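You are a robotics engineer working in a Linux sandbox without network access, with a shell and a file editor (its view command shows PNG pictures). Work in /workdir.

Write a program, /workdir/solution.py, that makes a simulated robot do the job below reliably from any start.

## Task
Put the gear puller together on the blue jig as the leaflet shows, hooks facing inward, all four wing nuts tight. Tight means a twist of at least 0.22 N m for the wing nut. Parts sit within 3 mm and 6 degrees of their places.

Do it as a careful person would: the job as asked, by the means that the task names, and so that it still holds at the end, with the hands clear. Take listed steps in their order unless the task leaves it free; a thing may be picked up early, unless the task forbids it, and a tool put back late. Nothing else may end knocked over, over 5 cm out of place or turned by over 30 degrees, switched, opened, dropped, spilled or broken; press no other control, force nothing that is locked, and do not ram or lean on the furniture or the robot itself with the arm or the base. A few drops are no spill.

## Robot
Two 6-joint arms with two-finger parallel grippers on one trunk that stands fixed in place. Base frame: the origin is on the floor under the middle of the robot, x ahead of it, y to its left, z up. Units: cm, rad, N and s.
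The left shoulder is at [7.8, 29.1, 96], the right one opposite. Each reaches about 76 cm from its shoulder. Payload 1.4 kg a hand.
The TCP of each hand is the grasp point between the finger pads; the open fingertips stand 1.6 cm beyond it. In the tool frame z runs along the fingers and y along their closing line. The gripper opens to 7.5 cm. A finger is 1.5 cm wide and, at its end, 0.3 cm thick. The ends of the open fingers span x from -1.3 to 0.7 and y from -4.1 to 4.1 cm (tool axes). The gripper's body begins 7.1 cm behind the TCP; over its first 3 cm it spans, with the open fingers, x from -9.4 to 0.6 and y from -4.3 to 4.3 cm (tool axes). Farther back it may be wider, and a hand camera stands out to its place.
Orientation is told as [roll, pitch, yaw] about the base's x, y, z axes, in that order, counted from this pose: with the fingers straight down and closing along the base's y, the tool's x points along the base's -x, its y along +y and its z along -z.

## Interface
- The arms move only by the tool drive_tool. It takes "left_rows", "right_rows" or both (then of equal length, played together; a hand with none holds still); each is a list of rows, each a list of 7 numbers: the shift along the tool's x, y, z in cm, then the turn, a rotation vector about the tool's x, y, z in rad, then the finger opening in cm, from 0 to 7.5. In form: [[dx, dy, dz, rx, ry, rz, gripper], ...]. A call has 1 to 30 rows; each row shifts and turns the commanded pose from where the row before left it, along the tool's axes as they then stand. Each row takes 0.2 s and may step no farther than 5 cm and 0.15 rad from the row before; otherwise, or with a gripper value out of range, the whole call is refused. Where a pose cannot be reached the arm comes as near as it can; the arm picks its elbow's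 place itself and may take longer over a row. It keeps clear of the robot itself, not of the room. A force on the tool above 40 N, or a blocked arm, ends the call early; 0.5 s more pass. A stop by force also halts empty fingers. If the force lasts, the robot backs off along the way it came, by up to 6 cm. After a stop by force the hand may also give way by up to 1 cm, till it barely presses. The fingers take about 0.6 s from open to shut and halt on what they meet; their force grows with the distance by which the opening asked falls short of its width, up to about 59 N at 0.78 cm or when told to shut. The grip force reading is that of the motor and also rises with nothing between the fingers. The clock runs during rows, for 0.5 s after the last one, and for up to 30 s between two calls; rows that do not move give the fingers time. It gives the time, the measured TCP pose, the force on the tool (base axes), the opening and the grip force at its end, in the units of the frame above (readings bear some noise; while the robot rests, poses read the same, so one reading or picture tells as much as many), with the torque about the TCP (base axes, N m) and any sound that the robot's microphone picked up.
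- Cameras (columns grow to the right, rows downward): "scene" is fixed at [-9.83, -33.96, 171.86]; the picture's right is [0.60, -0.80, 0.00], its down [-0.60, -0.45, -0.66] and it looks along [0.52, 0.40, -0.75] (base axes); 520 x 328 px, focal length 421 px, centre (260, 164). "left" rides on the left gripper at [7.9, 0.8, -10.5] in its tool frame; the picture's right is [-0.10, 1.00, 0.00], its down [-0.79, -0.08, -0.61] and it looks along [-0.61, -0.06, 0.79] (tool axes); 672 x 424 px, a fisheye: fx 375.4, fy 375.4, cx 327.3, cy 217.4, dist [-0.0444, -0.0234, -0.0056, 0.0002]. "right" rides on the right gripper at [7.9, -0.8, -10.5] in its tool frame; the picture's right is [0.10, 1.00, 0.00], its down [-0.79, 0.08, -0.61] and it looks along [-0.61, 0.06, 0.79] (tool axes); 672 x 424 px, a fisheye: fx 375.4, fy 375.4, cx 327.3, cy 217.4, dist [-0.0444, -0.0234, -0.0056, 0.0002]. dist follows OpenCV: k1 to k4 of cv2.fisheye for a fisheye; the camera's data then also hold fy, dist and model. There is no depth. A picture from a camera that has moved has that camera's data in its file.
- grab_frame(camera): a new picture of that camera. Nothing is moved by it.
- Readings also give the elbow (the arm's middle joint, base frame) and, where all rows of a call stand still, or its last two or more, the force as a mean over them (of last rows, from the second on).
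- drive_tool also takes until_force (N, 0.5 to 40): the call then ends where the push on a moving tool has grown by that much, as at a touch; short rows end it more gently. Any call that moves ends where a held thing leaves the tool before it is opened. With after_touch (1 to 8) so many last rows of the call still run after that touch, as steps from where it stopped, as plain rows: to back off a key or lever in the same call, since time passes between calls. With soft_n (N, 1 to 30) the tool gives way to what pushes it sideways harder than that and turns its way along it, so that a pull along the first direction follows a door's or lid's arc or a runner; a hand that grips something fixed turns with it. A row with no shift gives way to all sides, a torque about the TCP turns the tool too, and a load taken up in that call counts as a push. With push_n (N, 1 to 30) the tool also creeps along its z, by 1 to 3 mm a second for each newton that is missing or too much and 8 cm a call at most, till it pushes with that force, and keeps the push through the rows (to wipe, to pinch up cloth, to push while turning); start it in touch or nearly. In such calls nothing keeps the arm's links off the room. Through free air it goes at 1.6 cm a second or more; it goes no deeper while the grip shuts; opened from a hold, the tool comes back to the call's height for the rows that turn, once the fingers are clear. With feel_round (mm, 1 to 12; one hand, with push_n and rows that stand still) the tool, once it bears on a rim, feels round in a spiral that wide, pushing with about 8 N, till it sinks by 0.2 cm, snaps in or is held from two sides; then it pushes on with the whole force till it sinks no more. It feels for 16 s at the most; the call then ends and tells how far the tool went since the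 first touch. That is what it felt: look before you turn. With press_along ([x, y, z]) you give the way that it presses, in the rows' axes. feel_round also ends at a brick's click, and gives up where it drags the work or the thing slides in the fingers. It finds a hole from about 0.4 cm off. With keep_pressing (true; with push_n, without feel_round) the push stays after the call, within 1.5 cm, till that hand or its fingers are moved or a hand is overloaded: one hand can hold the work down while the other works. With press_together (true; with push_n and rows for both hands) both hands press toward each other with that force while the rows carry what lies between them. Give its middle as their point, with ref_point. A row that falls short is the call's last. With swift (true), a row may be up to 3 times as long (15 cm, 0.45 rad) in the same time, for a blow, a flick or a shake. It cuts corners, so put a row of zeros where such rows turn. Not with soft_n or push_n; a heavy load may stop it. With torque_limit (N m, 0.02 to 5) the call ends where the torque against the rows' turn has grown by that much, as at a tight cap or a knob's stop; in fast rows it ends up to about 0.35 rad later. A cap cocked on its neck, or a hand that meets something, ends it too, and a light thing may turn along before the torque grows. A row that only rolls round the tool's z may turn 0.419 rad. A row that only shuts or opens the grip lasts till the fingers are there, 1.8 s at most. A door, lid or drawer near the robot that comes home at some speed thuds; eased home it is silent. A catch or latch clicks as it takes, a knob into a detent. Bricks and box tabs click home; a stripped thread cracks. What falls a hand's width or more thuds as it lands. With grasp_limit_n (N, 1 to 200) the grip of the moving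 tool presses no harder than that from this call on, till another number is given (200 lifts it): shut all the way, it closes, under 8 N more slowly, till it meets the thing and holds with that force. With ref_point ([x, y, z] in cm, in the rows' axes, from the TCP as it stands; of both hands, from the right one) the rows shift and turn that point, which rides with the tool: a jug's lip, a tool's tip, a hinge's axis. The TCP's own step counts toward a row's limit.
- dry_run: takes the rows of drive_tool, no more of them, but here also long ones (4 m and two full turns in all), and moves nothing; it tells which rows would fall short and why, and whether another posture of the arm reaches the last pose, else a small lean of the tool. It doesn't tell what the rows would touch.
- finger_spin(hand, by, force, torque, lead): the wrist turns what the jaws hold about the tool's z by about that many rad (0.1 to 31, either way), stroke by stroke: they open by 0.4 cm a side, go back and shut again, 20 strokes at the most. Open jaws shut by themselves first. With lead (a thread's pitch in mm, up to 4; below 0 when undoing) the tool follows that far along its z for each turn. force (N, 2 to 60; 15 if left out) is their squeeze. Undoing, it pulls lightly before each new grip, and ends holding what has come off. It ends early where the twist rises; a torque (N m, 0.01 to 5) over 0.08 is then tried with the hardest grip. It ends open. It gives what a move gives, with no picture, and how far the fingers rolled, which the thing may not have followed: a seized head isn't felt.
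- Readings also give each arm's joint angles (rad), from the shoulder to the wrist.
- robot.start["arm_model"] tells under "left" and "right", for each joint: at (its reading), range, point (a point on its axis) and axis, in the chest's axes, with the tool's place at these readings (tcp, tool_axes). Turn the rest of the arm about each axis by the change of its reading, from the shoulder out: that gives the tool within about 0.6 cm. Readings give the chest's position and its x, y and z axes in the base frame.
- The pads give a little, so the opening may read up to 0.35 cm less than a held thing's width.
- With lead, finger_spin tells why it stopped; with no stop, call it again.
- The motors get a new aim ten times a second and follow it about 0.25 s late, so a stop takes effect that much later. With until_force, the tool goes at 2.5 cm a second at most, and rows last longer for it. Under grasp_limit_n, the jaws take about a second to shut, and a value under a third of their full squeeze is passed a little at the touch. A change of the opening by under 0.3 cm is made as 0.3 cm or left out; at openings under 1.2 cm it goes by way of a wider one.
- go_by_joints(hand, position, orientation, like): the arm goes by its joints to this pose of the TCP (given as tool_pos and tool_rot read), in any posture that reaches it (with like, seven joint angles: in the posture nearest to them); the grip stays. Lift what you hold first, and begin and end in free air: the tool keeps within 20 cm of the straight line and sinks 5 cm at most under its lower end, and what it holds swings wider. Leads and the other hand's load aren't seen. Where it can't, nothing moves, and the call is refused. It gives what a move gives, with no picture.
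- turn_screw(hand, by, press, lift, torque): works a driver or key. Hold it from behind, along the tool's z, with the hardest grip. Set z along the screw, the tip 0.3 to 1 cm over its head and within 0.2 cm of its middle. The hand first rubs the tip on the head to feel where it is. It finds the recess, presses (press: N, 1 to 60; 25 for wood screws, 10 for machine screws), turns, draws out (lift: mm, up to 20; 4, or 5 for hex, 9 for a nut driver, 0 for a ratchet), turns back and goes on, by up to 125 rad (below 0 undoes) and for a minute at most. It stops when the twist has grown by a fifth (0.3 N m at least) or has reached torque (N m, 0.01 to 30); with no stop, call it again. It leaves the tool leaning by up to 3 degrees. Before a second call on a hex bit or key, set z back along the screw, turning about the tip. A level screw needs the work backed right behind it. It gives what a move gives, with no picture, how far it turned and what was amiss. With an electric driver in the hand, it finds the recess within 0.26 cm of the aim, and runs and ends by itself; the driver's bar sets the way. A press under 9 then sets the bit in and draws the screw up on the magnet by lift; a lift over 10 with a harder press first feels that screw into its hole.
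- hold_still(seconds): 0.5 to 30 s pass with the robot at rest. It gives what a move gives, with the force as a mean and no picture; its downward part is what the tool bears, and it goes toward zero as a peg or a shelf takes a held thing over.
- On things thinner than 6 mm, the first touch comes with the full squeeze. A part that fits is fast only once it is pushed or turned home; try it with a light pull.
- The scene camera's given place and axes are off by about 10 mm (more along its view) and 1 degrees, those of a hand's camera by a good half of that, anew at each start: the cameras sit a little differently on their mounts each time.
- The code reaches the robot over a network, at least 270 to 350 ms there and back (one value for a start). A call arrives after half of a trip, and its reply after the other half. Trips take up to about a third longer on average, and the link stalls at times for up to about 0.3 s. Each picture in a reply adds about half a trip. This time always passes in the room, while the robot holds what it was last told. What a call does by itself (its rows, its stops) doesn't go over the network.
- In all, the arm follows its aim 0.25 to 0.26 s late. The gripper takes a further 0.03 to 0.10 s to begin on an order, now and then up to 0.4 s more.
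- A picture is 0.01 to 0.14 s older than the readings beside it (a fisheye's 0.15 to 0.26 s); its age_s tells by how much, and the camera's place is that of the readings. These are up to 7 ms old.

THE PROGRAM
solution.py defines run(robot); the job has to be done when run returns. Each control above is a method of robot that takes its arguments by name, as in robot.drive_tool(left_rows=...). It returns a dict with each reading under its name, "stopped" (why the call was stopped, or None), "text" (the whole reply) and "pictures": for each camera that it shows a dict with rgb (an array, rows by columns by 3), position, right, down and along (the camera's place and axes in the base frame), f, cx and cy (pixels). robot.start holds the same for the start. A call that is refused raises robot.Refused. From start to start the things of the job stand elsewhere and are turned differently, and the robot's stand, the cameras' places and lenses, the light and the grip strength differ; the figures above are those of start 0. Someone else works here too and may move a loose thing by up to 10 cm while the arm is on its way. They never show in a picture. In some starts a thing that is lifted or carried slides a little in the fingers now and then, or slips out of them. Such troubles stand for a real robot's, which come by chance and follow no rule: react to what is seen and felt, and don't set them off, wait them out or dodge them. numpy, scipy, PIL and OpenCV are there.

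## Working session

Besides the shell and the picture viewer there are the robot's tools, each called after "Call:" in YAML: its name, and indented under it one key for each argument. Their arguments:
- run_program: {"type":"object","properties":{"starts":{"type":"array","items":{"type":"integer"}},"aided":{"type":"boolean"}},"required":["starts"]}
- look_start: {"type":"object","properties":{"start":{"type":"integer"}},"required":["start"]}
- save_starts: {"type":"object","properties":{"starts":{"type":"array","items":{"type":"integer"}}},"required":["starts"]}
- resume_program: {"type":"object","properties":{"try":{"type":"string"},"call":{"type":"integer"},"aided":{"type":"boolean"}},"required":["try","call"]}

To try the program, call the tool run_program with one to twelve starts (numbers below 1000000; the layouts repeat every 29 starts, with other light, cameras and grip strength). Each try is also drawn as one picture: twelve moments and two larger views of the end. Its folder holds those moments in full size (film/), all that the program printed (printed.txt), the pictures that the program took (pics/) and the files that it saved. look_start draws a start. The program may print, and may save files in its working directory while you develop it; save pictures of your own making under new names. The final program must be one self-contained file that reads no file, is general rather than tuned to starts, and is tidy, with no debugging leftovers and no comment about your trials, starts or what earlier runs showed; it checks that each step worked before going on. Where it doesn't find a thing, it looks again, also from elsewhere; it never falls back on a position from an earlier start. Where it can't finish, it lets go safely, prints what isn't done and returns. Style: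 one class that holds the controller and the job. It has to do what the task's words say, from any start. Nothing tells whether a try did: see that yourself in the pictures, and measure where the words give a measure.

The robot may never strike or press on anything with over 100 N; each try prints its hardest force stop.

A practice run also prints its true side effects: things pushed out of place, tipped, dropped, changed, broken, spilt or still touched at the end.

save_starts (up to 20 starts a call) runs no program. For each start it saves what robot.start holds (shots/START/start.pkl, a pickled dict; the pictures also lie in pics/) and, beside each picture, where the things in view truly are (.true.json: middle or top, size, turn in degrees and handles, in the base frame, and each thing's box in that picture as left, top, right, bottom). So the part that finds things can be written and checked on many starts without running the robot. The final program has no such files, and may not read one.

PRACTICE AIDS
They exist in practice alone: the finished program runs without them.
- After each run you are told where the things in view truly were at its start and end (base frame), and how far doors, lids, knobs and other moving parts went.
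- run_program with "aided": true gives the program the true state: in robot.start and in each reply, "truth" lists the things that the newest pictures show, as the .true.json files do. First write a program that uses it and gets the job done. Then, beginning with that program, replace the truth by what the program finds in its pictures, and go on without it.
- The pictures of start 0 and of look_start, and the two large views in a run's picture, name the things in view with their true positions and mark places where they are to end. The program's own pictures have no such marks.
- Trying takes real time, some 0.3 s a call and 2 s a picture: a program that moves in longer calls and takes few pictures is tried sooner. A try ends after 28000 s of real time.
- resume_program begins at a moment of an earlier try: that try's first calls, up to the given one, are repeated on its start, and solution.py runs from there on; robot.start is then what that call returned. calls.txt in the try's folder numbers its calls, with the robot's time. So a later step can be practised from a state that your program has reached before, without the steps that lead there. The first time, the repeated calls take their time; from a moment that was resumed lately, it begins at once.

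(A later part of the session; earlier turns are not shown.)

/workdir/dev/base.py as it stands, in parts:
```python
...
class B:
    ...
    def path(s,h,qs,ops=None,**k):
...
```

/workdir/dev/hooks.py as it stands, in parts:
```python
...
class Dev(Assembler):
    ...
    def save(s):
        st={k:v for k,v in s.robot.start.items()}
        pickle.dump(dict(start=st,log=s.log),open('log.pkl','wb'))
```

Call:
run_program:
  starts: [211]

```text
start 211: the program ran to its end; ended at 3228 s after 1577 calls; force stops 0; side effects: none; picture: runs/044_start211/film.png
truly, at the start (base frame, cm): puller yoke middle [54.9, 29.6, 76.7], turned 95.0 degrees; puller jaw middle [46.3, 48.5, 75.5], turned -179.0 degrees; puller jaw middle [75.2, 44.0, 75.3], turned 98.0 degrees; link bolt middle [54.7, 14.8, 77.0], turned -121.0 degrees; puller link middle [65.3, -7.0, 75.9], turned 0.0 degrees; brass washer middle [49.7, -7.1, 75.8], turned -90.0 degrees; link bolt middle [38.8, 11.5, 76.0], turned -177.0 degrees; puller link middle [65.3, -12.8, 75.9], turned 0.0 degrees; brass washer middle [49.7, -12.9, 75.8], turned -90.0 degrees; link bolt middle [63.0, -34.9, 76.0], turned 89.0 degrees; puller link middle [65.4, -18.6, 75.9], turned 0.0 degrees; brass washer middle [49.8, -18.7, 75.8], turned -90.0 degrees; link bolt middle [44.2, -1.0, 74.7], turned 114.0 degrees; puller link middle [65.4, -24.4, 75.9], turned 0.0 degrees; brass washer middle [49.8, -24.5, 75.8], turned -90.0 degrees; wing nut middle [40.0, 7.2, 75.1], turned -176.0 degrees
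truly, at the end (base frame, cm): puller yoke middle [56.9, 18.0, 77.4], turned 0.0 degrees; puller jaw middle [49.8, 10.2, 77.4], turned -179.0 degrees; puller jaw middle [64.3, 10.2, 77.4], turned 1.0 degrees; link bolt middle [64.8, 15.1, 77.6], turned -124.0 degrees; puller link middle [51.2, 18.1, 76.5], turned 57.0 degrees; brass washer middle [61.0, 21.0, 78.6], turned -27.0 degrees; link bolt middle [61.0, 21.0, 77.6], turned 175.0 degrees; puller link middle [63.0, 18.0, 78.2], turned -57.0 degrees; brass washer middle [64.8, 15.1, 78.6], turned -16.0 degrees; link bolt middle [53.0, 21.0, 77.6], turned 55.0 degrees; puller link middle [51.1, 18.0, 78.2], turned 56.0 degrees; brass washer middle [53.0, 21.0, 78.6], turned -49.0 degrees; link bolt middle [49.2, 15.1, 77.6], turned 55.0 degrees; puller link middle [62.9, 18.0, 76.5], turned -58.0 degrees; brass washer middle [49.2, 15.1, 78.6], turned -75.0 degrees; wing nut middle [61.0, 21.0, 79.8], turned -113.0 degrees
Trying again, because a washer sits wrongly in the fingers.
Trying again, because a washer sits wrongly in the fingers.
Looking again, because a nut was missed.
The puller is put together, and all four wing nuts are tight.
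```

View /workdir/runs/044_start211/film.png

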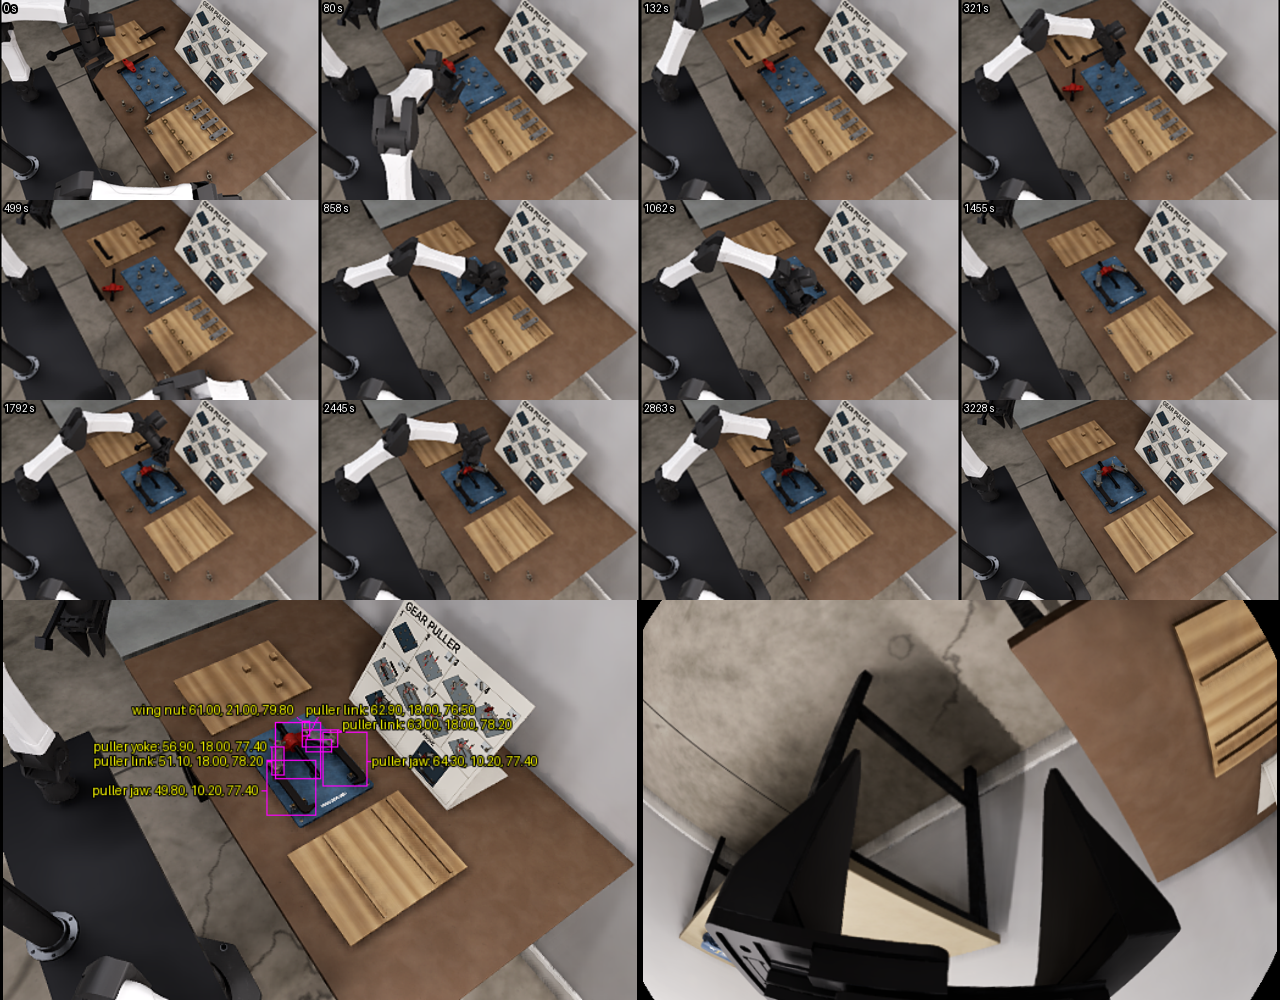

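```bash
cd /workdir && md5sum solution.py && ls runs/044_start211/film | tail -5 && ls runs/044_start211/pics | grep png | tail -8
```

```text
250bd701cc30f0ec5599780926a87e1b  solution.py
07_1455s.png
08_1792s.png
09_2445s.png
10_2863s.png
11_3228s.png
954_left.png
964_left.png
966_left.png
968_left.png
970_left.png
978_left.png
986_left.png
995_left.png
```

```bash
cd /workdir && python3 - <<'E'
import glob,os
from PIL import Image
fs=sorted(glob.glob('runs/044_start211/pics/*_left.png'),key=lambda f:int(os.path.basename(f).split('_')[0]))[-4:]
print(fs)
ims=[Image.open(f).convert('RGB') for f in fs]
w,h=ims[0].size
m=Image.new('RGB',(2*w,2*h))
for i,im in enumerate(ims): m.paste(im,((i%2)*w,(i//2)*h))
m.save('tmp/end211.png')
E
```

```text
['runs/044_start211/pics/1626_left.png', 'runs/044_start211/pics/1634_left.png', 'runs/044_start211/pics/1641_left.png', 'runs/044_start211/pics/1650_left.png']
```

View /workdir/tmp/end211.png

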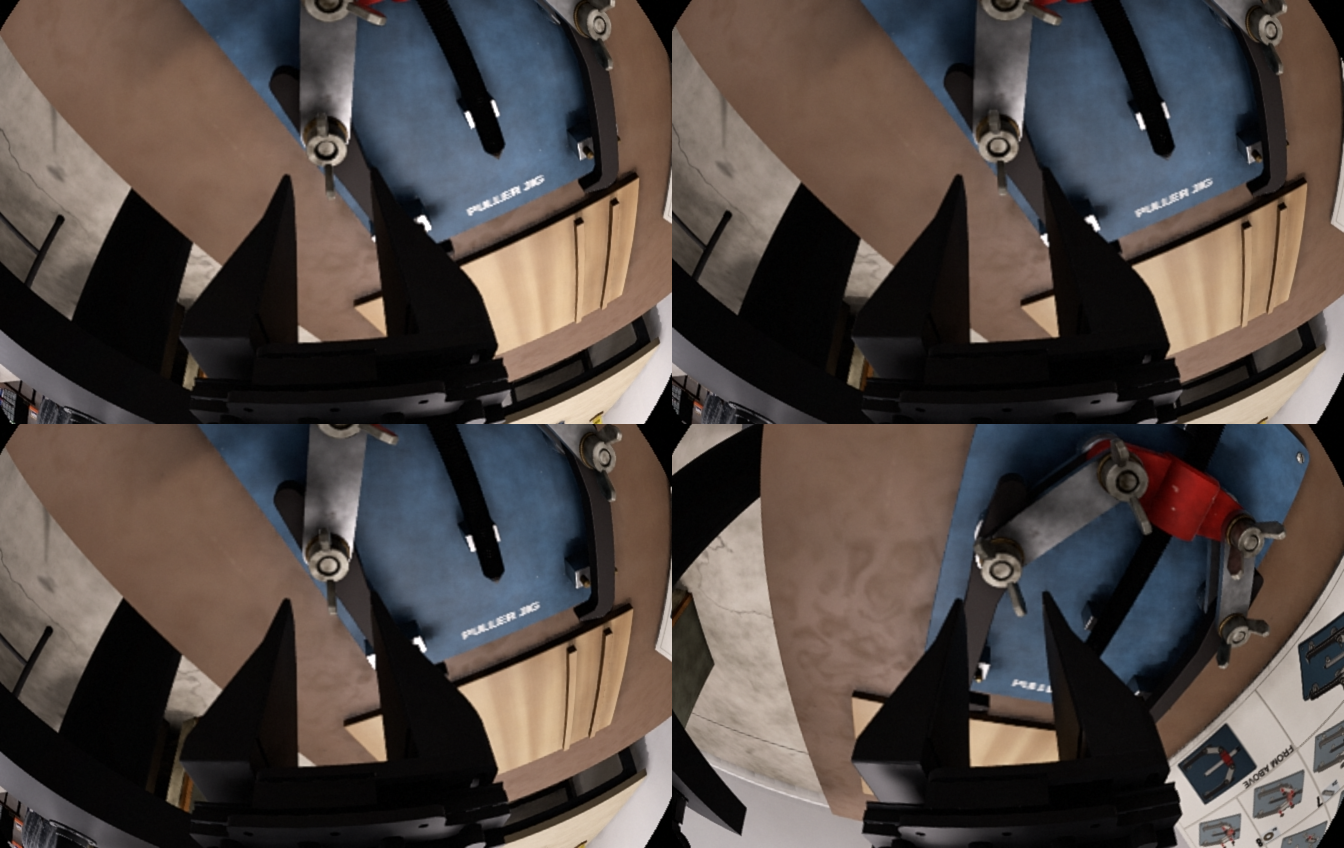

